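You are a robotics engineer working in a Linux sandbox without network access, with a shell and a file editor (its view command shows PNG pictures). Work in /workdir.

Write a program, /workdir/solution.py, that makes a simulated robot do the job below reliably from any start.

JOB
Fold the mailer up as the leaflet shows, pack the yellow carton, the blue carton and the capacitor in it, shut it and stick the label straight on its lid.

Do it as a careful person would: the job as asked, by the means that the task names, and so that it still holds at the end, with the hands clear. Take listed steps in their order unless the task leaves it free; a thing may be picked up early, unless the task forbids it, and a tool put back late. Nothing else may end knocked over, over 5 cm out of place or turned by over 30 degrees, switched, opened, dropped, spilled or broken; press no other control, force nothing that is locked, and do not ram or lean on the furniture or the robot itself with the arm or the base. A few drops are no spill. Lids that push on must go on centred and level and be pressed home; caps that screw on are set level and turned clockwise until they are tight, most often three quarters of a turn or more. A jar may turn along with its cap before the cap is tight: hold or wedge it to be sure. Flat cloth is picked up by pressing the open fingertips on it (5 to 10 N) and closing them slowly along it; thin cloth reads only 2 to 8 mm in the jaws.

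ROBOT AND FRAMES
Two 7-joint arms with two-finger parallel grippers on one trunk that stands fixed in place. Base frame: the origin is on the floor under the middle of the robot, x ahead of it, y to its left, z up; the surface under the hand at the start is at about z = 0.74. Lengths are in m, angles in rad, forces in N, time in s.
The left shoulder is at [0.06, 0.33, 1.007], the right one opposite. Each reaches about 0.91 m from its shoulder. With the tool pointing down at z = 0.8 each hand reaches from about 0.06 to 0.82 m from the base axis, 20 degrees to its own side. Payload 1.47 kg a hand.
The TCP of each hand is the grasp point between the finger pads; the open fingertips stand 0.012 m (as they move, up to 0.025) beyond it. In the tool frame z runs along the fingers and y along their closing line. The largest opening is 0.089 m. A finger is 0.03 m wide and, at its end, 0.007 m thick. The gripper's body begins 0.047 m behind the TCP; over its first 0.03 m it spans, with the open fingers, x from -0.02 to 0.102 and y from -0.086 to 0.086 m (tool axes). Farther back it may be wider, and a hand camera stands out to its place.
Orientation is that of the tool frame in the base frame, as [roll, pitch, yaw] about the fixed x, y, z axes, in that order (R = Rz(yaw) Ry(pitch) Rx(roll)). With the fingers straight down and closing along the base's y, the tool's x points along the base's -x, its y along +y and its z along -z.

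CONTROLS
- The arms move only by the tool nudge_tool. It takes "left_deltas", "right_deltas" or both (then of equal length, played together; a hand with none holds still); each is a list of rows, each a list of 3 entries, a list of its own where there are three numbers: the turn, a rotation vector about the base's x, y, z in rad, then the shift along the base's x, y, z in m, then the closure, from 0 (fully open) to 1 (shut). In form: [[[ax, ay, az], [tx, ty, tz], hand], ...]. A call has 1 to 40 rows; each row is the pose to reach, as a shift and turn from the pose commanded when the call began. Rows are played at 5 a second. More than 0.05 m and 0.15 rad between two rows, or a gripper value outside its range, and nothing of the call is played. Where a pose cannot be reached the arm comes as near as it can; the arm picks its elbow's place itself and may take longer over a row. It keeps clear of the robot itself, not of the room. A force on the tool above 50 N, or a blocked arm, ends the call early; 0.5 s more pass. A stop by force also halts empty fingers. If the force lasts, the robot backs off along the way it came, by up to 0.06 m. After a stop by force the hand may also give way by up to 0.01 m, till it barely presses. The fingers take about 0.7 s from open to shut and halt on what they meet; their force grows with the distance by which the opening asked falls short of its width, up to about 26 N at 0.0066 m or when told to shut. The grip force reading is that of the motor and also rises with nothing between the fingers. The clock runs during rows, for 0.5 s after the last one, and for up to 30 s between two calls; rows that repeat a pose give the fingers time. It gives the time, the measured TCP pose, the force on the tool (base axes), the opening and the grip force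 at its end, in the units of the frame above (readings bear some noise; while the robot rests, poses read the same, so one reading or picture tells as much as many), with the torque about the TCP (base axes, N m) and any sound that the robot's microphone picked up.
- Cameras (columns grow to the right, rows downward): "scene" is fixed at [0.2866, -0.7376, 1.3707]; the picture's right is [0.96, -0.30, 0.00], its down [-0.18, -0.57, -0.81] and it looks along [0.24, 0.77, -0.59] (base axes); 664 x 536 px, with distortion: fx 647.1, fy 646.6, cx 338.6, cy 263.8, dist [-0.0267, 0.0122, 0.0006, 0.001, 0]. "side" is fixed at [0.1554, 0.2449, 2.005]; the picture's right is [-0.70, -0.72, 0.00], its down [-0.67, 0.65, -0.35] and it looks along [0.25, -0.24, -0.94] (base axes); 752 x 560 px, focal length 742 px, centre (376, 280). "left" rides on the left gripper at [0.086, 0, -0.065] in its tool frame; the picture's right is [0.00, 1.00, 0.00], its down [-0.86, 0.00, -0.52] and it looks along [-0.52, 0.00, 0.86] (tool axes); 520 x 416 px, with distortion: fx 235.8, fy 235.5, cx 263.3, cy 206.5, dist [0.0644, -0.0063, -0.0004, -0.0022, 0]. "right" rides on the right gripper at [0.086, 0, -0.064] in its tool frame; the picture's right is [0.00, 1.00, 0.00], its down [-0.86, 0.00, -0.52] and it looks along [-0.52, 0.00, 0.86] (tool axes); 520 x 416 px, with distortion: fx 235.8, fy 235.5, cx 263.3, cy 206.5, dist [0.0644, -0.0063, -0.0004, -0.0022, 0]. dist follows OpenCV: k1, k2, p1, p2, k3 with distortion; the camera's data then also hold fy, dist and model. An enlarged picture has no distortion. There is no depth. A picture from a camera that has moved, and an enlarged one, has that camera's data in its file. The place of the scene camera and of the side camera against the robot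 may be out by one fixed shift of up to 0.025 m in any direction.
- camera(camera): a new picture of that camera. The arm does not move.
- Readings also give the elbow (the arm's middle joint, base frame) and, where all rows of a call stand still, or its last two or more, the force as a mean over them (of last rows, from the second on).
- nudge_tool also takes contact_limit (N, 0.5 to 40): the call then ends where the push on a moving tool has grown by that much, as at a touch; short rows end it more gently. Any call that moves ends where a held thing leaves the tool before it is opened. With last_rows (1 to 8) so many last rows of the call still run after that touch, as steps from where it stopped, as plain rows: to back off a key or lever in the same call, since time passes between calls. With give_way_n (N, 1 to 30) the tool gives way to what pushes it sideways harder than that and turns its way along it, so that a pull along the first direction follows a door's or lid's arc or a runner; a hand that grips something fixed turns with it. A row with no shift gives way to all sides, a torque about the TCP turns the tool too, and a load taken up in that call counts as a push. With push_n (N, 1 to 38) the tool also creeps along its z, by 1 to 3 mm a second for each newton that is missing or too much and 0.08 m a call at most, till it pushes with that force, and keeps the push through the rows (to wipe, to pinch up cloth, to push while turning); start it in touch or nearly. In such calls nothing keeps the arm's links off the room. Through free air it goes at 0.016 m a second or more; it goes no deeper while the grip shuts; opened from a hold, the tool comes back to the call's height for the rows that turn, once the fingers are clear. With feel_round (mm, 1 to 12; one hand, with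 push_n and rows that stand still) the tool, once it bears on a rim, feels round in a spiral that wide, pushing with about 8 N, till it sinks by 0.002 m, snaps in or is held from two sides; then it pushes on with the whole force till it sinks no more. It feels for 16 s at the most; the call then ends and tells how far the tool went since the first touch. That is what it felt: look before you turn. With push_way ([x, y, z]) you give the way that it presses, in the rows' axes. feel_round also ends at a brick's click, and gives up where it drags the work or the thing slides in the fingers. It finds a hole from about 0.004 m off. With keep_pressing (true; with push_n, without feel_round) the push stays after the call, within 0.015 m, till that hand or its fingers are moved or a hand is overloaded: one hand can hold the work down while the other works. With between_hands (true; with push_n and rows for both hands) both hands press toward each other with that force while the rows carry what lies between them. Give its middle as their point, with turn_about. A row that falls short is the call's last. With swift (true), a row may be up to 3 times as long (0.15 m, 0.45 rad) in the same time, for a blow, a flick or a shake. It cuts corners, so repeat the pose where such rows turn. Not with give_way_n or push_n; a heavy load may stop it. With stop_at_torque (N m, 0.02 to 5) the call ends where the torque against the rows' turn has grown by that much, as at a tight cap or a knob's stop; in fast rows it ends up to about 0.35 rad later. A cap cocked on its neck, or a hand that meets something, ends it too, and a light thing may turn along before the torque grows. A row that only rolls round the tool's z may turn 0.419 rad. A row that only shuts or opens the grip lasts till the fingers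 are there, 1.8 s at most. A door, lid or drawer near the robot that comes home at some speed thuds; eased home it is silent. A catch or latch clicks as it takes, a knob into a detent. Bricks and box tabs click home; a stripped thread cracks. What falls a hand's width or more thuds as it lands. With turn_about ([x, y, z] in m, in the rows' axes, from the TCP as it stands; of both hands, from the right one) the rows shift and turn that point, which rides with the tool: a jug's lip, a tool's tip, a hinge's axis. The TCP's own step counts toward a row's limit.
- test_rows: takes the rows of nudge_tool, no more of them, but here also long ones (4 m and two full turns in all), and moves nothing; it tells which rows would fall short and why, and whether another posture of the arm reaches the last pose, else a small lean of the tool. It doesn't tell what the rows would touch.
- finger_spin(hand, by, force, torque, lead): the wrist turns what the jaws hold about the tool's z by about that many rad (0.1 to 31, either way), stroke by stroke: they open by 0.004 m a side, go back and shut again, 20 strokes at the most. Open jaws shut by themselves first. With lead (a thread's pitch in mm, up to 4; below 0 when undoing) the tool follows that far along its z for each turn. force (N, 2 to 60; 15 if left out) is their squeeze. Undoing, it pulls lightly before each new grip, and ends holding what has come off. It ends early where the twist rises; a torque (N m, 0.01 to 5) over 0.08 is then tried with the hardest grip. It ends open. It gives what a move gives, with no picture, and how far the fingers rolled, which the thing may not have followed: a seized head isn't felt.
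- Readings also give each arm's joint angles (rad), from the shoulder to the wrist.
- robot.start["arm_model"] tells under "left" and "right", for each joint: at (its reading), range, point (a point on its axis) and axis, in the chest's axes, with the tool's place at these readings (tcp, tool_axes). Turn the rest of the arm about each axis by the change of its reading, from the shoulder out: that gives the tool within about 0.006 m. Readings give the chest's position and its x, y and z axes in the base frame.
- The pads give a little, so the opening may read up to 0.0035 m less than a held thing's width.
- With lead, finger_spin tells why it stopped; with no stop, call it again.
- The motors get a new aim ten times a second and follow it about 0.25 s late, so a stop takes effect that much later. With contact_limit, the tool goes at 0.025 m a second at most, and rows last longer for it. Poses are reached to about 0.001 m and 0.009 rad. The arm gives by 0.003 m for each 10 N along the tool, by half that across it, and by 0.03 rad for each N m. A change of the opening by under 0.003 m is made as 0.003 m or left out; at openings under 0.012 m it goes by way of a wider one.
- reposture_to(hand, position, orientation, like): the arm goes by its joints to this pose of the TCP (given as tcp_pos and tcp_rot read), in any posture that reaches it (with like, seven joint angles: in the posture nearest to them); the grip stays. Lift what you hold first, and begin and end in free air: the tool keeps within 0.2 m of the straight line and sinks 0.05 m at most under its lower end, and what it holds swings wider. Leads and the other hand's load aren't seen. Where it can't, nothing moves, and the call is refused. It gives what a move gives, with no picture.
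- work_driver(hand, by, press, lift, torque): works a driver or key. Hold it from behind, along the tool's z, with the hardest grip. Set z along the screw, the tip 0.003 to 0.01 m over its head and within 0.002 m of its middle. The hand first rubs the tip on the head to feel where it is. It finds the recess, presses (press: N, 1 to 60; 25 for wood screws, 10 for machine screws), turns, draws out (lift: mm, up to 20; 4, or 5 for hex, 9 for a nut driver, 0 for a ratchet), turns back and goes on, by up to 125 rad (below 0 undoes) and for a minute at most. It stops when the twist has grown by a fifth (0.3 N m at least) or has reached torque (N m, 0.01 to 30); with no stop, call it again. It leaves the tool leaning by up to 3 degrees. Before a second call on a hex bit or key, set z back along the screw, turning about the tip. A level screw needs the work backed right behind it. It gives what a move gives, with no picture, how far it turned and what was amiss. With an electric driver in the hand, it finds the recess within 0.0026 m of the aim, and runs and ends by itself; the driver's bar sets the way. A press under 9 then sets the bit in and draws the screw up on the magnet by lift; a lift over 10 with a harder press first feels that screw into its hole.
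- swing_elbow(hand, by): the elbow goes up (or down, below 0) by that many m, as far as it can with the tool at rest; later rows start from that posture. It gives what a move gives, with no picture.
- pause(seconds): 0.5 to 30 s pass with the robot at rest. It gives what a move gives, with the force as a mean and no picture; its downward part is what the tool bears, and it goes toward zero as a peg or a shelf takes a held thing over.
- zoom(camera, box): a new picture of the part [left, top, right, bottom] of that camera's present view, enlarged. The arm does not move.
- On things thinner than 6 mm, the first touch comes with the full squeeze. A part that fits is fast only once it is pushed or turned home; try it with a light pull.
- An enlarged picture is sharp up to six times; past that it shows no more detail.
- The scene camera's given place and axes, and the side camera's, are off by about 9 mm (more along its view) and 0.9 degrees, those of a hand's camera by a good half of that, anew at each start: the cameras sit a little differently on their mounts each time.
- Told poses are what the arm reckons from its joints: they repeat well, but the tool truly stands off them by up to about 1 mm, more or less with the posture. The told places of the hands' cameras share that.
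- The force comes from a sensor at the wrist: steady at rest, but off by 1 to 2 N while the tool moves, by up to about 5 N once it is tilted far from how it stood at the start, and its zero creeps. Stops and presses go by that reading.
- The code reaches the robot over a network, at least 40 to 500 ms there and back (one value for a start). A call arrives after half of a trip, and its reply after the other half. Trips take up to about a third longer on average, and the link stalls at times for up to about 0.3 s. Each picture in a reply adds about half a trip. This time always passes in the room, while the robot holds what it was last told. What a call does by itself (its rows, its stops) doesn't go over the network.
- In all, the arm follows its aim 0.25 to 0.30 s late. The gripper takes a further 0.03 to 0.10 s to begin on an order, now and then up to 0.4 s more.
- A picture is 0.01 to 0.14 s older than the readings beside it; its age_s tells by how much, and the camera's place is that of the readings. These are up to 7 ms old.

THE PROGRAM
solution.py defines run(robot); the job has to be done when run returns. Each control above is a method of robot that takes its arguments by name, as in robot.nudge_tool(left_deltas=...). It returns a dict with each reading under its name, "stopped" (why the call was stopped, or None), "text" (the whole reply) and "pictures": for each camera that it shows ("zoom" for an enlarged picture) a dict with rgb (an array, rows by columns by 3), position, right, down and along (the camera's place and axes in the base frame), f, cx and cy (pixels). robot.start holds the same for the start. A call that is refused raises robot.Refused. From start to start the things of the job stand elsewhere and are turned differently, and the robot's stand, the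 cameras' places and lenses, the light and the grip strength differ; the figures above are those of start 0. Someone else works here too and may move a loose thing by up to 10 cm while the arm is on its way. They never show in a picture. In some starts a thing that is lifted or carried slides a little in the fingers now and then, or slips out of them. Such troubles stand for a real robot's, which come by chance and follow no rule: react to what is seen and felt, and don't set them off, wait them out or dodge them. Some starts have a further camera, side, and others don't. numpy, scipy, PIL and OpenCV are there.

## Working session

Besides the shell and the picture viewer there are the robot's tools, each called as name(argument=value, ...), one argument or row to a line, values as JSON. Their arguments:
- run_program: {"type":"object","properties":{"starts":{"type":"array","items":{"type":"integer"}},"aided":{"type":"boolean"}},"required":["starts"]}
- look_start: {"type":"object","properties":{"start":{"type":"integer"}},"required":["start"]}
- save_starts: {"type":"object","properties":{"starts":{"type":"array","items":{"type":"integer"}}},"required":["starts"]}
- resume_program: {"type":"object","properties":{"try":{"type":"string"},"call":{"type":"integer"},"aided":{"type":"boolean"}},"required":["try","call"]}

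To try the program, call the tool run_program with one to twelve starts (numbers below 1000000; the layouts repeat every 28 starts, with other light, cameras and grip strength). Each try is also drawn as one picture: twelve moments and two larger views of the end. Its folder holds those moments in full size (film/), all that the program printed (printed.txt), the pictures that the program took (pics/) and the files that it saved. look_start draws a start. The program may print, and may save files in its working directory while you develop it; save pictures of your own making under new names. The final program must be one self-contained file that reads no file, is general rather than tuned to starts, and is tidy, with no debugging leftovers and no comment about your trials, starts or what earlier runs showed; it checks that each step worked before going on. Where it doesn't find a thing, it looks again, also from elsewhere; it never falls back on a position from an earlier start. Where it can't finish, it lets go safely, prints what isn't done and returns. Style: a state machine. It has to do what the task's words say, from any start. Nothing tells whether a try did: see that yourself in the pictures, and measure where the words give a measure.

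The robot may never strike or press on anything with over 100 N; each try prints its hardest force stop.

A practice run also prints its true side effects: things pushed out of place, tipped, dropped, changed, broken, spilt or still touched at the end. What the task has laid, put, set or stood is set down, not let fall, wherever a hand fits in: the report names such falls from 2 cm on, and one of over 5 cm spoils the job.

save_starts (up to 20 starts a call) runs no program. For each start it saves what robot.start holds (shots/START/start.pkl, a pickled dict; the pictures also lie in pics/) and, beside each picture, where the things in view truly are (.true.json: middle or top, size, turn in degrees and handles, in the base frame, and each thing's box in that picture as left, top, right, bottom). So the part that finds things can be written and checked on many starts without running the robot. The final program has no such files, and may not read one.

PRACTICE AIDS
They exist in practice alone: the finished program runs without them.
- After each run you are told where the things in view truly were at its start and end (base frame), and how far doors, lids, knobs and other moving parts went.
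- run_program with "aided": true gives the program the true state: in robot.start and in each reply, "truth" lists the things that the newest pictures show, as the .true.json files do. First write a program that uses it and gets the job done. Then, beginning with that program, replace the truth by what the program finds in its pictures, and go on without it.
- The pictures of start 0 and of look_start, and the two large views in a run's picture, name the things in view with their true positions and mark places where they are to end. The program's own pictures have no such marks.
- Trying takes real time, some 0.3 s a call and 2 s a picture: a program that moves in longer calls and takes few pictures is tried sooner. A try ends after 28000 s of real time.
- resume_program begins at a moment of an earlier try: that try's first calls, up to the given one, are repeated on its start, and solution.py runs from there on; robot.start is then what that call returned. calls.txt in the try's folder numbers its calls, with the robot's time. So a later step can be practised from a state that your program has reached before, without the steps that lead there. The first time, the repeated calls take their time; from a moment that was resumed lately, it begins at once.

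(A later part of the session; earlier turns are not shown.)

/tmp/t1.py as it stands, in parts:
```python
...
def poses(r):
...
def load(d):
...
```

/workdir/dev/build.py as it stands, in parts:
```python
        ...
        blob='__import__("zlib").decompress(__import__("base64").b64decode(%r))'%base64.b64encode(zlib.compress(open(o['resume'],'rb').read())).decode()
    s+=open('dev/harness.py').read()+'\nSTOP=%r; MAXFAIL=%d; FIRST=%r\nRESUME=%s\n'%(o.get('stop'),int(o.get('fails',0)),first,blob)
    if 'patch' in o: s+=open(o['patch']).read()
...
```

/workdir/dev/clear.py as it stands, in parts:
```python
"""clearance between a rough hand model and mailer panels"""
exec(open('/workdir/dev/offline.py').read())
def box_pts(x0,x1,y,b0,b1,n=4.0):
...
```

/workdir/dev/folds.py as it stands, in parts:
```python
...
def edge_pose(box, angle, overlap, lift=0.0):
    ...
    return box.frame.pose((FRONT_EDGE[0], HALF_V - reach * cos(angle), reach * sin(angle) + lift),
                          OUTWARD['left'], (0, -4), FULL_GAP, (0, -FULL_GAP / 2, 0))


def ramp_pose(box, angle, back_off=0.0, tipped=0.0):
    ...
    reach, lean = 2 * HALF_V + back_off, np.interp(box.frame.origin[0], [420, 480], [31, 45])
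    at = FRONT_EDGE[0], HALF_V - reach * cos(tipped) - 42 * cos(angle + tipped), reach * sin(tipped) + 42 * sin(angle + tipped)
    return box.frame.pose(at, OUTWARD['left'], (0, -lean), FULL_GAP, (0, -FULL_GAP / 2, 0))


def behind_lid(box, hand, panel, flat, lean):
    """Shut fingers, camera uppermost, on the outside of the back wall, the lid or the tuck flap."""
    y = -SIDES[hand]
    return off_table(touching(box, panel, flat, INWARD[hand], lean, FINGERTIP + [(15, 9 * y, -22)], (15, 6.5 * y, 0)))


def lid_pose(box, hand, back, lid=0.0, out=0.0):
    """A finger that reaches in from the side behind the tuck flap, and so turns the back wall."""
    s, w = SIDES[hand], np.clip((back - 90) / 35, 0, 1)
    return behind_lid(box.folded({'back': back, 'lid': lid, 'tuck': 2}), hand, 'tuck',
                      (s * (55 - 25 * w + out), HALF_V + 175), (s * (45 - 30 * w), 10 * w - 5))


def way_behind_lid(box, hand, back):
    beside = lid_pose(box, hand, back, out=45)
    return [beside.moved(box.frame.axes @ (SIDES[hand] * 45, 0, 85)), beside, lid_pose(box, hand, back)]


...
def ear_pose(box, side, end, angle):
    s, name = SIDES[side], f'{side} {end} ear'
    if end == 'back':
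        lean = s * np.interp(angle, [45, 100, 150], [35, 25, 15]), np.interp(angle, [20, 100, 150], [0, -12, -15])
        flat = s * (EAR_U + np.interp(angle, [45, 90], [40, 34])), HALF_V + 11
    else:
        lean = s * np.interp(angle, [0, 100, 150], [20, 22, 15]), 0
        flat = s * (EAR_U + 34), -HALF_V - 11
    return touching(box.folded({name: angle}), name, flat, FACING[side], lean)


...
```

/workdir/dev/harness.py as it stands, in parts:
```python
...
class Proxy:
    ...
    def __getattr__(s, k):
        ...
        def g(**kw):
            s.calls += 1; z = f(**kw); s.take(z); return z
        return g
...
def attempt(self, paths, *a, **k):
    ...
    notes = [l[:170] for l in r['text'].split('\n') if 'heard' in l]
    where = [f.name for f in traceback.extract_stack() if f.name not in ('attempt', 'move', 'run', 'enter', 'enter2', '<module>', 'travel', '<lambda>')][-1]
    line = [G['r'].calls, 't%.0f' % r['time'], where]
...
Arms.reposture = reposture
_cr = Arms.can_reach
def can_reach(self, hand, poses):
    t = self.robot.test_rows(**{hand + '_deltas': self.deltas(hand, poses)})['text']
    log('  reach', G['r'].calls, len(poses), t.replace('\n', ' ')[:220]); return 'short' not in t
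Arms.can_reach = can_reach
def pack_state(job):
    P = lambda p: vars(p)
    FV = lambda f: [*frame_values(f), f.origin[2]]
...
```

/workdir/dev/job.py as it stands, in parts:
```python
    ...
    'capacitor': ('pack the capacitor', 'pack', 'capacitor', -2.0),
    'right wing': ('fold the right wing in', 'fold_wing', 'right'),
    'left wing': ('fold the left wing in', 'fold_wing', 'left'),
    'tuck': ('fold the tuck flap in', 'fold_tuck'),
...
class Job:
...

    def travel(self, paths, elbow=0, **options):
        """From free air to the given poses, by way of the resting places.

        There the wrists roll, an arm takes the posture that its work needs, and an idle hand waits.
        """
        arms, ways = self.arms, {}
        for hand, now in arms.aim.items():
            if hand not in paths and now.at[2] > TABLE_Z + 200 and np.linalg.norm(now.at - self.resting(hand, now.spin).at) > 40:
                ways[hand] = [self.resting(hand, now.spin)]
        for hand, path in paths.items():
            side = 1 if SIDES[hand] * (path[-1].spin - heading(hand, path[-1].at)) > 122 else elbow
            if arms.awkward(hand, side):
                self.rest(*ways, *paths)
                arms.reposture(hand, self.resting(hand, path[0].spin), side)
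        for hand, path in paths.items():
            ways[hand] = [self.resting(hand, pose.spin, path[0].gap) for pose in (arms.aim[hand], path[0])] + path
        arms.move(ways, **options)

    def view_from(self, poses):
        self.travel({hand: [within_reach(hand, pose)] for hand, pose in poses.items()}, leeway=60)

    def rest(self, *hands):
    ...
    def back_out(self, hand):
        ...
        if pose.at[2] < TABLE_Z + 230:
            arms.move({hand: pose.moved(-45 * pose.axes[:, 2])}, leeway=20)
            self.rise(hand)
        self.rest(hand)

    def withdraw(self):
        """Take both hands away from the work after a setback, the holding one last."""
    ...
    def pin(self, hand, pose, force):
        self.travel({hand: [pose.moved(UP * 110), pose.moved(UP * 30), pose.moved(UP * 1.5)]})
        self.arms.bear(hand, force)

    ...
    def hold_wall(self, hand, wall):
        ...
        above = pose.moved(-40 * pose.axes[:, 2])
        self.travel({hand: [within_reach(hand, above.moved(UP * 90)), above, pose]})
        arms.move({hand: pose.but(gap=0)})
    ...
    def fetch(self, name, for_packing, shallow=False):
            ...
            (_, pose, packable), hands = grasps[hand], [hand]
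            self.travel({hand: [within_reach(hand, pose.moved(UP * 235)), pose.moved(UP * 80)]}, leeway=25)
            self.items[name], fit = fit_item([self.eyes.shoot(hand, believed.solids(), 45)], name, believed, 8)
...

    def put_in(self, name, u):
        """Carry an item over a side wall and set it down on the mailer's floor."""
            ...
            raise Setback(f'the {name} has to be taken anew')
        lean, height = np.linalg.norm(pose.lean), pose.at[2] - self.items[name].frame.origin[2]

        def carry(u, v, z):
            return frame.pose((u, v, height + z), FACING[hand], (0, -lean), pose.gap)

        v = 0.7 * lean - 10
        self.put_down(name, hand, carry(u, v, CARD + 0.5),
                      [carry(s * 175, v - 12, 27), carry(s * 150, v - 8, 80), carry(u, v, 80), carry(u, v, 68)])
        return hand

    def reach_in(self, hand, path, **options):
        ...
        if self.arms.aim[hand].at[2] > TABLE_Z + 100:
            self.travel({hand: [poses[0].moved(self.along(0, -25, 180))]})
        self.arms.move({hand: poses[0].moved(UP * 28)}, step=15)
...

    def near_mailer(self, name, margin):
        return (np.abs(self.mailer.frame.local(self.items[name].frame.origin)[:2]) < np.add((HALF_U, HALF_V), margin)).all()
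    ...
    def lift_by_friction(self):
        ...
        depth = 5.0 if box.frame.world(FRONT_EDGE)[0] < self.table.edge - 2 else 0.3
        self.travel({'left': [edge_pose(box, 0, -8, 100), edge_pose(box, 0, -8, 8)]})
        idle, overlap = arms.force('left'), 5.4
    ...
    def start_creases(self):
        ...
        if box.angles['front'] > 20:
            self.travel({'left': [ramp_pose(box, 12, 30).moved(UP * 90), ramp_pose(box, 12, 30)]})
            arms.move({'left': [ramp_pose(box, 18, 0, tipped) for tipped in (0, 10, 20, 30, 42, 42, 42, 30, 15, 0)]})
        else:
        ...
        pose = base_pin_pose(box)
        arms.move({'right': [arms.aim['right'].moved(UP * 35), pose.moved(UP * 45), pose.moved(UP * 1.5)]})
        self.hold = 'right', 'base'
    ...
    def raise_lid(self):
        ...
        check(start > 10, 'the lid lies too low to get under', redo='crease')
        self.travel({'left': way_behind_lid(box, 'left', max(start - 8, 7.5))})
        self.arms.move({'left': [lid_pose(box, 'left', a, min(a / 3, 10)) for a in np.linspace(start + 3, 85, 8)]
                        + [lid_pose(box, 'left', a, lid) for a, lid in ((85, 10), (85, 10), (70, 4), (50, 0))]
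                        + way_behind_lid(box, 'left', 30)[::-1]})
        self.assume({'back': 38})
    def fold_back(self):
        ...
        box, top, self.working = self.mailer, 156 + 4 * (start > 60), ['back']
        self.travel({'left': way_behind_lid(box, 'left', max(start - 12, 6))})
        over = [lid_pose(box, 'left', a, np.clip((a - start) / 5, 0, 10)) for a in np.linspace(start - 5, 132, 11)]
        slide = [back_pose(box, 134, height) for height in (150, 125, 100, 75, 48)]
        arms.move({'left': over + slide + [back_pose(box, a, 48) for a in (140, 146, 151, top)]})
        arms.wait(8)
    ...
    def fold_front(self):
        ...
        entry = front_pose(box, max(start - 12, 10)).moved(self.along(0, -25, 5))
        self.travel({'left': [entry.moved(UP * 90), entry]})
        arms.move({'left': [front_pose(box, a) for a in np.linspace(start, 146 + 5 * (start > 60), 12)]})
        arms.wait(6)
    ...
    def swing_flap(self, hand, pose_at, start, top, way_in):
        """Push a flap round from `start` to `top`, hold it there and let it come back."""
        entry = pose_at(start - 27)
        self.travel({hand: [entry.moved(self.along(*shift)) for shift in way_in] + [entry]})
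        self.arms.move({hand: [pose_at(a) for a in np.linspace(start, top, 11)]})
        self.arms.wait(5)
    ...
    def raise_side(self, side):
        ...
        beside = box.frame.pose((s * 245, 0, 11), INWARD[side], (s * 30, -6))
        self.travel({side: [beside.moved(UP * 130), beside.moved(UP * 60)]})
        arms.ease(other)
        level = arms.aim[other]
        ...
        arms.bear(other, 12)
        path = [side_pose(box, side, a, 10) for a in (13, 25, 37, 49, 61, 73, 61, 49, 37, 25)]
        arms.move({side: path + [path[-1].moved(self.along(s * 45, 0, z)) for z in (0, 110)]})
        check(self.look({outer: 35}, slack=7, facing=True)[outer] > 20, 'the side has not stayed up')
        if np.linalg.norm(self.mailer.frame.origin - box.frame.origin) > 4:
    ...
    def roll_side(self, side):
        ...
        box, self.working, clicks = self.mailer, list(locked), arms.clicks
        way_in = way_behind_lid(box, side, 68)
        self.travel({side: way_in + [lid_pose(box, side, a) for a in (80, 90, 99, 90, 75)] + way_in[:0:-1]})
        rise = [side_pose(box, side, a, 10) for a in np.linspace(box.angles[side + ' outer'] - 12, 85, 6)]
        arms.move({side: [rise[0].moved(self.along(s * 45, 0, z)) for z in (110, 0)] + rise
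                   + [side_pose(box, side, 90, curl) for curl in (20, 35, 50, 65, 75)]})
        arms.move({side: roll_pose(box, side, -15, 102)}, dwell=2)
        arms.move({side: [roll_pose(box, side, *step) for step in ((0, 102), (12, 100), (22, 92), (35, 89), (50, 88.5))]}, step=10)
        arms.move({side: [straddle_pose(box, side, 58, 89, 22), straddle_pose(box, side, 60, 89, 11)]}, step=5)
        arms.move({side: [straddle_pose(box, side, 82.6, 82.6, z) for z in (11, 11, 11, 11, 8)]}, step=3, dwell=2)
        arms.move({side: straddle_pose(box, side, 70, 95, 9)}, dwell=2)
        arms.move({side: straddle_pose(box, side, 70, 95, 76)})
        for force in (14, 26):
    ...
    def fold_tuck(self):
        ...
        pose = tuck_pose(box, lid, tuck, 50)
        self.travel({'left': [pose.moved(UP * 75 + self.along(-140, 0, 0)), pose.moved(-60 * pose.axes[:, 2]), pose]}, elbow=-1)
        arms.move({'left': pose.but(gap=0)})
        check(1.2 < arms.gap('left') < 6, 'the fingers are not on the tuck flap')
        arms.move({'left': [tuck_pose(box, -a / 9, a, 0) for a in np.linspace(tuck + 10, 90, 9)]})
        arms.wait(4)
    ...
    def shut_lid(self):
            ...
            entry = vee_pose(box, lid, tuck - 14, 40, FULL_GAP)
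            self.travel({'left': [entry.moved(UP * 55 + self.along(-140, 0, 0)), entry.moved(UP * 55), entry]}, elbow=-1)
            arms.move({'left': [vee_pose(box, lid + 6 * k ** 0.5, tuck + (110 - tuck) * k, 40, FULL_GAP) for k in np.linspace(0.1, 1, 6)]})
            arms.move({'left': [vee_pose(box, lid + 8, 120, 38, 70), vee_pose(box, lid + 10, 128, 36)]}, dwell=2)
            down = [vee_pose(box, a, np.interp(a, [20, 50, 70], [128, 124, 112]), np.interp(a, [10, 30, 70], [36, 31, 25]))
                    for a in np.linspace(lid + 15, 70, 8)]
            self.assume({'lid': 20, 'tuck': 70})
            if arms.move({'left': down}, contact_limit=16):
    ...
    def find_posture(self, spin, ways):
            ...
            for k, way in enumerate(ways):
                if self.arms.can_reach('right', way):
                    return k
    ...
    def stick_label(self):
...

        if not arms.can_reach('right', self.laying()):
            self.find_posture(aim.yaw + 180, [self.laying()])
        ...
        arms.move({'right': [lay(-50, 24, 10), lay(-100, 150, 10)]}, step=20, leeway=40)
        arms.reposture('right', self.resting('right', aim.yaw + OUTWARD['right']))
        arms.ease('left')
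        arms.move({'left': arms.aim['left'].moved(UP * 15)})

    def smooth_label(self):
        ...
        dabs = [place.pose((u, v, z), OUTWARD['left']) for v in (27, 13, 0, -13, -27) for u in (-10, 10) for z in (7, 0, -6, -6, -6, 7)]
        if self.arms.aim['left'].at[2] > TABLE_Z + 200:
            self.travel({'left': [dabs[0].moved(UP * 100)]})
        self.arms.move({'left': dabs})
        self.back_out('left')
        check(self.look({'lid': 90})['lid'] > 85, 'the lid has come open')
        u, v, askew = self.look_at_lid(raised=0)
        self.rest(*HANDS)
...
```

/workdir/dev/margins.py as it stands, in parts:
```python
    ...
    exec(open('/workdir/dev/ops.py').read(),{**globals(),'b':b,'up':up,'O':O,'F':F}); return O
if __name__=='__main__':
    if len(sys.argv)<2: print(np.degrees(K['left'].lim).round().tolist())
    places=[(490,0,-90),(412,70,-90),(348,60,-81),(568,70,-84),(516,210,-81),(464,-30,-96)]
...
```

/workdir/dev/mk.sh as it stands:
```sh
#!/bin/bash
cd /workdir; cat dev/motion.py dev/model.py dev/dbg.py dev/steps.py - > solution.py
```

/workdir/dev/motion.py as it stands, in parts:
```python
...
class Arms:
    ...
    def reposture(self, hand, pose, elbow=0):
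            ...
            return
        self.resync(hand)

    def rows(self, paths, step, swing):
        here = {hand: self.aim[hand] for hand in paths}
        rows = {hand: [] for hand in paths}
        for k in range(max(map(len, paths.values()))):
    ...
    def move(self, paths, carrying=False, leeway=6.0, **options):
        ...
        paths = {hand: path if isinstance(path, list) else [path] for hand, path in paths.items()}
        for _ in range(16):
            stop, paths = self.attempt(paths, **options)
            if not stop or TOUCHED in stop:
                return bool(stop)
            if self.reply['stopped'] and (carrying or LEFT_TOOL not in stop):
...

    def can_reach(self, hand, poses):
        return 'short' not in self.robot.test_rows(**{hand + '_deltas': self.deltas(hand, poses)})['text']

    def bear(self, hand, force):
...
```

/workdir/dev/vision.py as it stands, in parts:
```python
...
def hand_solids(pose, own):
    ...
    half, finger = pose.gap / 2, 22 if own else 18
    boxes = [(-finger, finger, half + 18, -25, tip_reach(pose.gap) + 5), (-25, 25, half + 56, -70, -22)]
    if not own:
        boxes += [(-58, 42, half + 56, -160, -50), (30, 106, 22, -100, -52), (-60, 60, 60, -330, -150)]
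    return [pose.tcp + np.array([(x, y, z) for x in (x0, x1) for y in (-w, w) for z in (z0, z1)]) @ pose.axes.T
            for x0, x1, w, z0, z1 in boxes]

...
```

```bash
cd /workdir && cp -r dev dev_bak_071 && python3 - <<'E'
import re
def sub(f,a,b,n=1):
    s=open('dev/'+f).read(); assert s.count(a)>=1,(f,a); assert n==0 or s.count(a)==n,(f,a,s.count(a)); open('dev/'+f,'w').write(s.replace(a,b))
# ---- folds
sub('folds.py',"""                          OUTWARD['left'], (0, -4), FULL_GAP, (0, -FULL_GAP / 2, 0))""","""                          INWARD['left'], (0, -4), FULL_GAP, (0, FULL_GAP / 2, 0))""")
sub('folds.py',"""    at = FRONT_EDGE[0], HALF_V - reach""","""    at = -42, HALF_V - reach""")
sub('folds.py',"""    return box.frame.pose(at, OUTWARD['left'], (0, -lean), FULL_GAP, (0, -FULL_GAP / 2, 0))""","""    return box.frame.pose(at, INWARD['left'], (0, -lean), FULL_GAP, (0, FULL_GAP / 2, 0))""")
sub('folds.py','''    """Shut fingers, camera uppermost, on the outside of the back wall, the lid or the tuck flap."""
    y = -SIDES[hand]
    return off_table(touching(box, panel, flat, INWARD[hand], lean, FINGERTIP + [(15, 9 * y, -22)], (15, 6.5 * y, 0)))
''','''    """Shut fingers, camera uppermost, on the outside of the back wall, the lid or the tuck flap.

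    Where the arm would be stretched, the hand swings round its fingertips toward the robot.
    """
    y = -SIDES[hand]

    def swung(by):
        return off_table(touching(box, panel, flat, INWARD[hand] + by, yaw_matrix(by)[:2, :2] @ lean,
                                  FINGERTIP + [(15, 9 * y, -22)], (15, 6.5 * y, 0)))

    pose = swung(0).about((0, 0, 0))
    return swung(y * min(0.42 * overreach(hand, pose.at, pose.axes[:, 2]), 35))
''')
sub('folds.py',"""    return [beside.moved(box.frame.axes @ (SIDES[hand] * 45, 0, 85)), beside, lid_pose(box, hand, back)]""","""    return [within_reach(hand, beside.moved(box.frame.axes @ (SIDES[hand] * 45, 0, 85))), beside, lid_pose(box, hand, back)]""")
sub('folds.py',"""    s, name = SIDES[side], f'{side} {end} ear'
    if end == 'back':
        lean = s * np.interp(angle, [45, 100, 150], [35, 25, 15]), np.interp(angle, [20, 100, 150], [0, -12, -15])
        flat = s * (EAR_U + np.interp(angle, [45, 90], [40, 34])), HALF_V + 11
""","""    \"\"\"Shut fingers low on an ear. At the back the hand leans far out, to pass the lid's wing.\"\"\"
    s, name = SIDES[side], f'{side} {end} ear'
    if end == 'back':
        lean = s * np.interp(angle, [50, 100, 150], [43, 27, 15]), np.interp(angle, [0, 60, 150], [0, -12, -17])
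        flat = s * (EAR_U + np.interp(angle, [45, 90], [41, 34])), HALF_V + 12
""")
sub('folds.py',"""    return touching(box.folded({name: angle}), name, flat, FACING[side], lean)
""","""    return off_table(touching(box.folded({name: angle}), name, flat, FACING[side] - 18 * s * (end == 'back'), lean))
""")
# ---- vision
sub('vision.py',"""    boxes = [(-finger, finger, half + 18, -25, tip_reach(pose.gap) + 5), (-25, 25, half + 56, -70, -22)]
    if not own:
        boxes += [(-58, 42, half + 56, -160, -50), (30, 106, 22, -100, -52), (-60, 60, 60, -330, -150)]
    return [pose.tcp + np.array([(x, y, z) for x in (x0, x1) for y in (-w, w) for z in (z0, z1)]) @ pose.axes.T
            for x0, x1, w, z0, z1 in boxes]""","""    boxes = [((-finger, finger), (s * (half - 7), s * (half + 18)), (-25, tip_reach(pose.gap) + 5)) for s in (-1, 1)]
    boxes += [((-25, 25), (-half - 56, half + 56), (-70, -22))]
    if not own:
        boxes += [((-58, 42), (-half - 56, half + 56), (-160, -50)), ((30, 106), (-22, 22), (-100, -52)),
                  ((-60, 60), (-60, 60), (-330, -150))]
    return [pose.tcp + np.array([(x, y, z) for x in xs for y in ys for z in zs]) @ pose.axes.T for xs, ys, zs in boxes]""")
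# ---- motion
sub('motion.py',"""            return
        self.resync(hand)

    def rows""","""            return
        self.resync(hand)
        check(not self.reply['stopped'], self.reply['stopped'])

    def rows""")
sub('motion.py','''    def can_reach(self, hand, poses):
        return 'short' not in self.robot.test_rows(**{hand + '_deltas': self.deltas(hand, poses)})['text']
''','''    def misses(self, hand, poses):
        """How many steps of a path the arm would fall short of, from the posture that it is in."""
        rows = self.rows({hand: poses}, 900, 100)[hand]
        rows = [rows[k] for k in np.unique(np.linspace(0, len(rows) - 1, 40).round().astype(int))]
        text = self.robot.test_rows(**{hand + '_deltas': self.deltas(hand, rows)})['text']
        return sum(len(numbers.split(',')) for numbers in re.findall(r'fall short: row ([\\d, ]+)', text))
''')
# ---- job
sub('job.py','''    def travel(self, paths, elbow=0, **options):
        """From free air to the given poses, by way of the resting places.

        There the wrists roll, an arm takes the posture that its work needs, and an idle hand waits.
        """
        arms, ways = self.arms, {}
        for hand, now in arms.aim.items():
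            if hand not in paths and now.at[2] > TABLE_Z + 200 and np.linalg.norm(now.at - self.resting(hand, now.spin).at) > 40:
                ways[hand] = [self.resting(hand, now.spin)]
        for hand, path in paths.items():
            side = 1 if SIDES[hand] * (path[-1].spin - heading(hand, path[-1].at)) > 122 else elbow
            if arms.awkward(hand, side):
                self.rest(*ways, *paths)
                arms.reposture(hand, self.resting(hand, path[0].spin), side)
        for hand, path in paths.items():
            ways[hand] = [self.resting(hand, pose.spin, path[0].gap) for pose in (arms.aim[hand], path[0])] + path
        arms.move(ways, **options)

    def view_from(self, poses):
        self.travel({hand: [within_reach(hand, pose)] for hand, pose in poses.items()}, leeway=60)
''','''    def way_to(self, hand, path):
        """A path, reached by way of the hand's resting place, where the wrist rolls."""
        return [self.resting(hand, pose.spin, path[0].gap) for pose in (self.arms.aim[hand], path[0])] + path

    def loitering(self, busy):
        """Paths that take the other hands, if they are in free air, to their resting places."""
        return {hand: [self.resting(hand, now.spin)] for hand, now in self.arms.aim.items()
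                if hand not in busy and now.at[2] > TABLE_Z + 200 and np.linalg.norm(now.at - self.resting(hand, now.spin).at) > 40}

    def set_elbow(self, hand, spin, elbow):
        self.rest(hand, *self.loitering([hand]))
        self.arms.reposture(hand, self.resting(hand, spin), elbow)

    def travel(self, paths, **options):
        """From free air along the given paths."""
        for hand, path in paths.items():
            if self.arms.awkward(hand, 0):
                self.set_elbow(hand, path[0].spin, 0)
        self.arms.move({**self.loitering(paths), **{hand: self.way_to(hand, path) for hand, path in paths.items()}}, **options)

    def approach(self, hand, path, work=(), elbow=0, **options):
        """From free air along a path, with the elbow placed so that the arm also gets through the poses of its work."""
        arms, misses = self.arms, {}
        if SIDES[hand] * (path[-1].spin - heading(hand, path[-1].at)) > 122:
            elbow = 1
        arms.move(self.loitering([hand]))
        for side in dict.fromkeys((elbow, 0, 1, -1)):
            if misses or arms.awkward(hand, side):
                self.set_elbow(hand, path[0].spin, side)
            misses[side] = arms.misses(hand, self.way_to(hand, [*path, *work]))
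            if not misses[side]:
                break
        if min(misses, key=misses.get) != side:
            self.set_elbow(hand, path[0].spin, min(misses, key=misses.get))
        arms.move({hand: self.way_to(hand, path)}, **options)

    def view_from(self, poses):
        self.travel({hand: [within_reach(hand, pose)] for hand, pose in poses.items()}, leeway=60)
''')
sub('motion.py',"""        for _ in range(16):
            stop, paths""","""        for _ in range(16):
            if not paths:
                return False
            stop, paths""")
sub('job.py',"""            arms.move({hand: pose.moved(-45 * pose.axes[:, 2])}, leeway=20)
            self.rise(hand)""","""            try:
                arms.move({hand: pose.moved(-45 * pose.axes[:, 2])}, leeway=20)
            except OutOfReach:
                arms.move({hand: arms.aim[hand].moved(UP * 45).but(lean=(0, 0))}, leeway=20)
            self.rise(hand)""")
sub('job.py',"""        self.travel({hand: [pose.moved(UP * 110), pose.moved(UP * 30), pose.moved(UP * 1.5)]})
        self.arms.bear""","""        self.approach(hand, [pose.moved(UP * z) for z in (110, 30, 14, 8, 4, 1.5)])
        self.arms.bear""")
sub('job.py',"""        self.travel({hand: [within_reach(hand, above.moved(UP * 90)), above, pose]})""","""        self.approach(hand, [within_reach(hand, above.moved(UP * 90)), above, pose])""")
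sub('job.py',"""            self.travel({hand: [within_reach(hand, pose.moved(UP * 235)), pose.moved(UP * 80)]}, leeway=25)""",
"""            near = pose.moved(-82 * pose.axes[:, 2])
            onward = [pose, pose.moved(UP * 27)] + for_packing * packable * self.way_inside(hand, pose, 0, 10)
            self.approach(hand, [within_reach(hand, near.moved(UP * 155)), near], onward, leeway=25)""")
sub('job.py','''    def put_in(self, name, u):''','''    def way_inside(self, hand, grasp, u, height):
        """Poses that take an item, held at this height, over a side wall and down to the mailer's floor."""
        s, lean = SIDES[hand], np.linalg.norm(grasp.lean)
        v = 0.7 * lean - 10
        return [self.mailer.frame.pose(np.add(at, UP * height), FACING[hand], (0, -lean), grasp.gap)
                for at in ((s * 175, v - 12, 27), (s * 150, v - 8, 80), (u, v, 80), (u, v, 68), (u, v, CARD + 0.5))]

    def put_in(self, name, u):''')
sub('job.py','''        lean, height = np.linalg.norm(pose.lean), pose.at[2] - self.items[name].frame.origin[2]

        def carry(u, v, z):
            return frame.pose((u, v, height + z), FACING[hand], (0, -lean), pose.gap)

        v = 0.7 * lean - 10
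        self.put_down(name, hand, carry(u, v, CARD + 0.5),
                      [carry(s * 175, v - 12, 27), carry(s * 150, v - 8, 80), carry(u, v, 80), carry(u, v, 68)])
''','''        *way_in, goal = self.way_inside(hand, pose, u, pose.at[2] - self.items[name].frame.origin[2])
        self.put_down(name, hand, goal, way_in)
''')
sub('job.py',"""            self.travel({hand: [poses[0].moved(self.along(0, -25, 180))]})""","""            self.approach(hand, [poses[0].moved(self.along(0, -25, 180))], poses)""")
sub('job.py','''    def near_mailer(self, name, margin):''','''    def check_contents(self):
        self.look()
        for state in ('yellow', 'blue', 'capacitor'):
            name = STATES[state][2]
            corners = self.look_inside(name, 'left')
            check((np.abs(corners[:, :2]) < np.add(ROOM_INSIDE, 2)).all(), f'the {name} does not lie well inside', redo=state)

    def near_mailer(self, name, margin):''')
sub('job.py',"""    'right wing': (""","""    'contents': ('see that all three things lie in the mailer', 'check_contents'),
    'right wing': (""")
sub('job.py',"""        self.travel({'left': [edge_pose(box, 0, -8, 100), edge_pose(box, 0, -8, 8)]})""","""        self.approach('left', [edge_pose(box, 0, -8, 100), edge_pose(box, 0, -8, 8)],
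                      [edge_pose(box, 46, 0), ramp_pose(box, 25, 30), ramp_pose(box, 12), ramp_pose(box, 70), ramp_pose(box, 40, 25)])""")
sub('job.py',"""            self.travel({'left': [ramp_pose(box, 12, 30).moved(UP * 90), ramp_pose(box, 12, 30)]})
            arms.move({'left': [ramp_pose(box, 18, 0, tipped) for tipped in (0, 10, 20, 30, 42, 42, 42, 30, 15, 0)]})""",
"""            tipping = [ramp_pose(box, 18, 0, tipped) for tipped in (0, 10, 20, 30, 42, 42, 42, 30, 15, 0)]
            self.approach('left', [ramp_pose(box, 12, 30).moved(UP * 90), ramp_pose(box, 12, 30)], tipping)
            arms.move({'left': tipping})""")
sub('job.py',"""pose.moved(UP * 45), pose.moved(UP * 1.5)]})""","""*(pose.moved(UP * z) for z in (45, 20, 10, 5, 1.5))]})""")
sub('job.py',"""        self.travel({'left': way_behind_lid(box, 'left', max(start - 8, 7.5))})
        self.arms.move({'left': [lid_pose(box, 'left', a, min(a / 3, 10)) for a in np.linspace(start + 3, 85, 8)]
                        + [lid_pose(box, 'left', a, lid) for a, lid in ((85, 10), (85, 10), (70, 4), (50, 0))]
                        + way_behind_lid(box, 'left', 30)[::-1]})""","""        up = [lid_pose(box, 'left', a, min(a / 3, 10)) for a in np.linspace(start + 3, 85, 8)]
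        down = [lid_pose(box, 'left', a, lid) for a, lid in ((85, 10), (85, 10), (70, 4), (50, 0))]
        self.approach('left', way_behind_lid(box, 'left', max(start - 8, 7.5)), up)
        self.arms.move({'left': up + down + way_behind_lid(box, 'left', 30)[::-1]})""")
sub('job.py',"""        self.travel({'left': way_behind_lid(box, 'left', max(start - 12, 6))})
""","")
sub('job.py',"""        arms.move({'left': over + slide + [back""","""        self.approach('left', way_behind_lid(box, 'left', max(start - 12, 6)), over + slide)
        arms.move({'left': over + slide + [back""")
sub('job.py',"""        self.travel({'left': [entry.moved(UP * 90), entry]})
        arms.move({'left': [front_pose(box, a) for a in np.linspace(start, 146 + 5 * (start > 60), 12)]})""","""        over = [front_pose(box, a) for a in np.linspace(start, 146 + 5 * (start > 60), 12)]
        self.approach('left', [entry.moved(UP * 90), entry], over)
        arms.move({'left': over})""")
sub('job.py',"""        entry = pose_at(start - 27)
        self.travel({hand: [entry.moved(self.along(*shift)) for shift in way_in] + [entry]})
        self.arms.move({hand: [pose_at(a) for a in np.linspace(start, top, 11)]})""","""        entry, over = pose_at(start - 27), [pose_at(a) for a in np.linspace(start, top, 11)]
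        self.approach(hand, [entry.moved(self.along(*shift)) for shift in way_in] + [entry], over)
        self.arms.move({hand: over})""")
sub('job.py',"""        self.travel({side: [beside.moved(UP * 130), beside.moved(UP * 60)]})
""","""        path = [side_pose(box, side, a, 10) for a in (13, 25, 37, 49, 61, 73, 61, 49, 37, 25)]
        self.approach(side, [beside.moved(UP * 130), beside.moved(UP * 60)], [beside, *path])
""")
sub('job.py',"""        path = [side_pose(box, side, a, 10) for a in (13, 25, 37, 49, 61, 73, 61, 49, 37, 25)]
        arms.move({side: path +""","""        arms.move({side: path +""")
sub('job.py',"""        way_in = way_behind_lid(box, side, 68)
        self.travel({side: way_in + [lid_pose(box, side, a) for a in (80, 90, 99, 90, 75)] + way_in[:0:-1]})
        rise = [side_pose(box, side, a, 10) for a in np.linspace(box.angles[side + ' outer'] - 12, 85, 6)]
        arms.move({side: [rise[0].moved(self.along(s * 45, 0, z)) for z in (110, 0)] + rise
                   + [side_pose(box, side, 90, curl) for curl in (20, 35, 50, 65, 75)]})
""","""        rise = [side_pose(box, side, a, 10) for a in np.linspace(box.angles[side + ' outer'] - 12, 85, 6)]
        rise += [side_pose(box, side, 90, curl) for curl in (20, 35, 50, 65, 75)]
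        way_in = [rise[0].moved(self.along(s * 45, 0, z)) for z in (110, 0)]
        if box.angles[OTHER[side] + ' outer'] < 80:
            behind = way_behind_lid(box, side, 68)
            way_in = behind + [lid_pose(box, side, a) for a in (80, 90, 99, 90, 75)] + behind[:0:-1] + way_in
        self.approach(side, way_in, rise + [roll_pose(box, side, -15, 102), straddle_pose(box, side, 60, 89, 11)])
        arms.move({side: rise})
""")
sub('job.py',"""        self.travel({'left': [pose.moved(UP * 75 + self.along(-140, 0, 0)), pose.moved(-60 * pose.axes[:, 2]), pose]}, elbow=-1)
""","""        bend = [tuck_pose(box, -a / 9, a, 0) for a in np.linspace(tuck + 10, 90, 9)]
        self.approach('left', [pose.moved(self.along(-140, 0, 75)), pose.moved(-60 * pose.axes[:, 2]), pose], bend, elbow=-1)
""")
sub('job.py',"""        arms.move({'left': [tuck_pose(box, -a / 9, a, 0) for a in np.linspace(tuck + 10, 90, 9)]})""","""        arms.move({'left': bend})""")
sub('job.py',"""            self.travel({'left': [entry.moved(UP * 55 + self.along(-140, 0, 0)), entry.moved(UP * 55), entry]}, elbow=-1)
            arms.move({'left': [vee_pose(box, lid + 6 * k ** 0.5, tuck + (110 - tuck) * k, 40, FULL_GAP) for k in np.linspace(0.1, 1, 6)]})
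            arms.move({'left': [vee_pose(box, lid + 8, 120, 38, 70), vee_pose(box, lid + 10, 128, 36)]}, dwell=2)
            down = [vee_pose(box, a, np.interp(a, [20, 50, 70], [128, 124, 112]), np.interp(a, [10, 30, 70], [36, 31, 25]))
                    for a in np.linspace(lid + 15, 70, 8)]
""","""            bend = [vee_pose(box, lid + 6 * k ** 0.5, tuck + (110 - tuck) * k, 40, FULL_GAP) for k in np.linspace(0.1, 1, 6)]
            down = [vee_pose(box, a, np.interp(a, [20, 50, 70], [128, 124, 112]), np.interp(a, [10, 30, 70], [36, 31, 25]))
                    for a in np.linspace(lid + 15, 70, 8)]
            self.approach('left', [entry.moved(self.along(-140, 0, 55)), entry.moved(UP * 55), entry], bend + down, elbow=-1)
            arms.move({'left': bend})
            arms.move({'left': [vee_pose(box, lid + 8, 120, 38, 70), vee_pose(box, lid + 10, 128, 36)]}, dwell=2)
""")
sub('job.py',"if self.arms.can_reach('right', way):","if not self.arms.misses('right', way):")
sub('job.py',"if not arms.can_reach('right', self.laying()):","if arms.misses('right', self.laying()):")
sub('job.py',"""        arms.reposture('right', self.resting('right', aim.yaw + OUTWARD['right']))
        arms.ease('left')
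        arms.move({'left': arms.aim['left'].moved(UP * 15)})
""","""        self.back_out('left')
        arms.reposture('right', self.resting('right', aim.yaw + OUTWARD['right']))
""")
sub('job.py',"""        if self.arms.aim['left'].at[2] > TABLE_Z + 200:
            self.travel({'left': [dabs[0].moved(UP * 100)]})
""","""        self.approach('left', [dabs[0].moved(UP * 100)], dabs[:1])
""")
sub('harness.py',"""_cr = Arms.can_reach
def can_reach(self, hand, poses):
    t = self.robot.test_rows(**{hand + '_deltas': self.deltas(hand, poses)})['text']
    log('  reach', G['r'].calls, len(poses), t.replace('\\n', ' ')[:220]); return 'short' not in t
Arms.can_reach = can_reach
""","""_ms = Arms.misses
def misses(self, hand, poses):
    n = _ms(self, hand, poses); t = G['r'].last['text']
    where = [f.name for f in traceback.extract_stack() if f.name not in ('misses', 'approach')][-1]
    if n or 'every' not in t: log('  reach', G['r'].calls, where, n, t.replace('\\n', ' ').replace('(1 is at the shoulder)', '').replace('would fall short', '')[:200])
    return n
Arms.misses = misses
""")
sub('harness.py',"z = f(**kw); s.take(z); return z","z = s.last = f(**kw); s.take(z); return z")
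sub('harness.py',"'travel', '<lambda>')","'travel', 'approach', '<lambda>')")
E
grep -n "self.travel" dev/job.py | cut -c1-140; grep -n "can_reach" dev/*.py | grep -v exp_ | cut -c1-100
cat > /tmp/c3.py <<'E'
src=open('/workdir/dev/margins.py').read().split("if __name__=='__main__':\n    if len")[0]; exec(src)
exec(open('/workdir/dev/clear.py').read().replace("exec(open('/workdir/dev/offline.py').read())",""))
for P in ((490,0,-90),(568,70,-84),(580,0,-90)):
  F=Frame(*P); b=Mailer(F)
  for start,entry in ((13,7.5),(38,26)):
    ps=[(start,p) for p in way_behind_lid(b,'left',entry)]+[(a,lid_pose(b,'left',a,min(a/3,10))) for a in np.linspace(start+3,85,6)]
    print(P,start,'swing',*['%3.0f'%(p.spin-F.yaw) for a,p in ps],'over',*['%2.0f'%overreach('left',p.about((0,0,0)).at,p.axes[:,2]) for a,p in ps],'wing',*['%2.0f'%clearance(b.folded({'back':a,'lid':min(a/3,10)*(a>start)}),p,'left wing',0) for a,p in ps])
E
python3 /tmp/c3.py
```

```text
109:        self.travel({hand: [within_reach(hand, pose)] for hand, pose in poses.items()}, leeway=60)
446:        self.travel({hand: [within_reach(hand, path[0].moved(UP * 150)), path[0].moved(UP * 25), path[0].moved(UP * 3)]
(490, 0, -90) 13 swing   0   0   0   0   0   0   0   0   0 over  0  0  0  0  0  0  0  0  0 wing 83 30  6 13 20 17 13 10  2
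(490, 0, -90) 38 swing   0   0   0   0   0   0   0   0   0 over  0  0  0  0  0  0  0  0  0 wing 85 26  8 18 16 13 11  7  2
(568, 70, -84) 13 swing   0   0   0   0   0   0   0   0   0 over  0  0  0  0  0  0  0  0  0 wing 78 30  6 13 20 17 13 10  2
(568, 70, -84) 38 swing   0   0   0   0   0   0   0   0   0 over  0  0  0  0  0  0  0  0  0 wing 84 26  8 18 16 13 11  7  2
(580, 0, -90) 13 swing  17  17  18  16   6   0   0   0   0 over  0  0  0  0  0  0  0  0  0 wing 79 18  1  6 19 17 13 10  2
(580, 0, -90) 38 swing  11  11  12   0   0   0   0   0   0 over  0  0  0  0  0  0  0  0  0 wing 78 16  0 18 16 13 11  7  2
```

```bash
cd /workdir && cat > /tmp/k2.py <<'E'
exec(open('/workdir/dev/margins.py').read().split("if __name__=='__main__':\n    if len")[0])
k=K['left']
def span(hand,tip,pointing):
    wrist = tip - 271 * pointing - shoulder(hand)
    along = (wrist * pointing).sum(-1)
    across = np.sqrt(np.maximum((wrist ** 2).sum(-1) - along ** 2, 0))
    return np.hypot(along, across - 76)
for q in ([-11,81,31,17,14,81,-96],[-10,77,16,24,29,80,-100],[-14,80,37,24,9,77,-97]):
    p,R,P,A=k.fk(np.radians(q)); tip=1000*p+25*R[:,2]; w=R.T@(1000*P[5]-tip)
    print(tip.round(),w.round(),span('left',tip,R[:,2]).round(),(1000*np.linalg.norm(P[5]-P[1])).round(),spin_and_lean(R,0))
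S=pickle.load(open(sorted(__import__('glob').glob('/workdir/runs/071_start9/state_lid_*.pkl'))[-1],'rb')); print(S['mailer'][0],S['place'])
b=Mailer(Frame(*S['mailer'][0]),S['mailer'][1])
for p in way_behind_lid(b,'left',7.5): t=p.about((0,0,0)).at; print(t.round(),p.spin-b.frame.yaw,span('left',t,p.axes[:,2]))
E
python3 /tmp/k2.py
```

```text
[808. 237. 848.] [   8.   76. -272.] 648.0 648.0 (np.float64(-87.69790197712646), array([-7.28996596, 43.88483507]))
[802. 236. 838.] [  13.   75. -272.] 648.0 649.0 (np.float64(-88.29454189181831), array([-5.72228313, 43.74064762]))
[808. 237. 831.] [   9.   75. -272.] 649.0 649.0 (np.float64(-87.99278923642615), array([-6.89822227, 44.61610326]))
[np.float64(580.6541635786883), np.float64(73.34973623155639), -88.4168063880611, np.float64(740.0)] [np.float64(568.0), np.float64(70.0), -84.0, np.float64(740.0)]
[808. 237. 839.] 13.75662277436129 607.2397273137259
[810. 192. 754.] 13.75662277436129 610.1085861054853
[811. 147. 754.] 13.732990896158881 611.4146836351546
```

```bash
cd /workdir && python3 - <<'E'
def sub(f,a,b,n=1):
    s=open('dev/'+f).read(); assert s.count(a)==n,(f,a,s.count(a)); open('dev/'+f,'w').write(s.replace(a,b))
sub('folds.py',"""touching(box, panel, flat, INWARD[hand] + by, yaw_matrix(by)[:2, :2] @ lean,
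                                  FINGERTIP""","""touching(box, panel, np.add(flat, (0, abs(by) / 2)), INWARD[hand] + by,
                                  yaw_matrix(by)[:2, :2] @ lean, FINGERTIP""")
sub('folds.py',"min(0.42 * overreach","min(0.5 * overreach")
sub('job.py',"""            onward = [pose, pose.moved(UP * 27)] + for_packing * packable * self.way_inside(hand, pose, 0, 10)
""","""            onward = [pose, pose.moved(UP * 27)] + (self.way_inside(hand, pose, 0, 10) if for_packing and packable else [])
""")
E
python3 /tmp/c3.py | tail -2; python3 -m pyflakes <(cat dev/{motion,model,vision,plan,folds,job}.py) 2>&1 | head; python3 dev/build.py fails=4
```

```text
(580, 0, -90) 13 swing  20  20  22  18   7   0   0   0   0 over  0  0  0  0  0  0  0  0  0 wing 84 18  2  9 21 17 13 10  2
(580, 0, -90) 38 swing  13  13  15   0   0   0   0   0   0 over  0  0  0  0  0  0  0  0  0 wing 83 19  0 18 16 13 11  7  2
python3.13: No module named pyflakes
2099 lines
```

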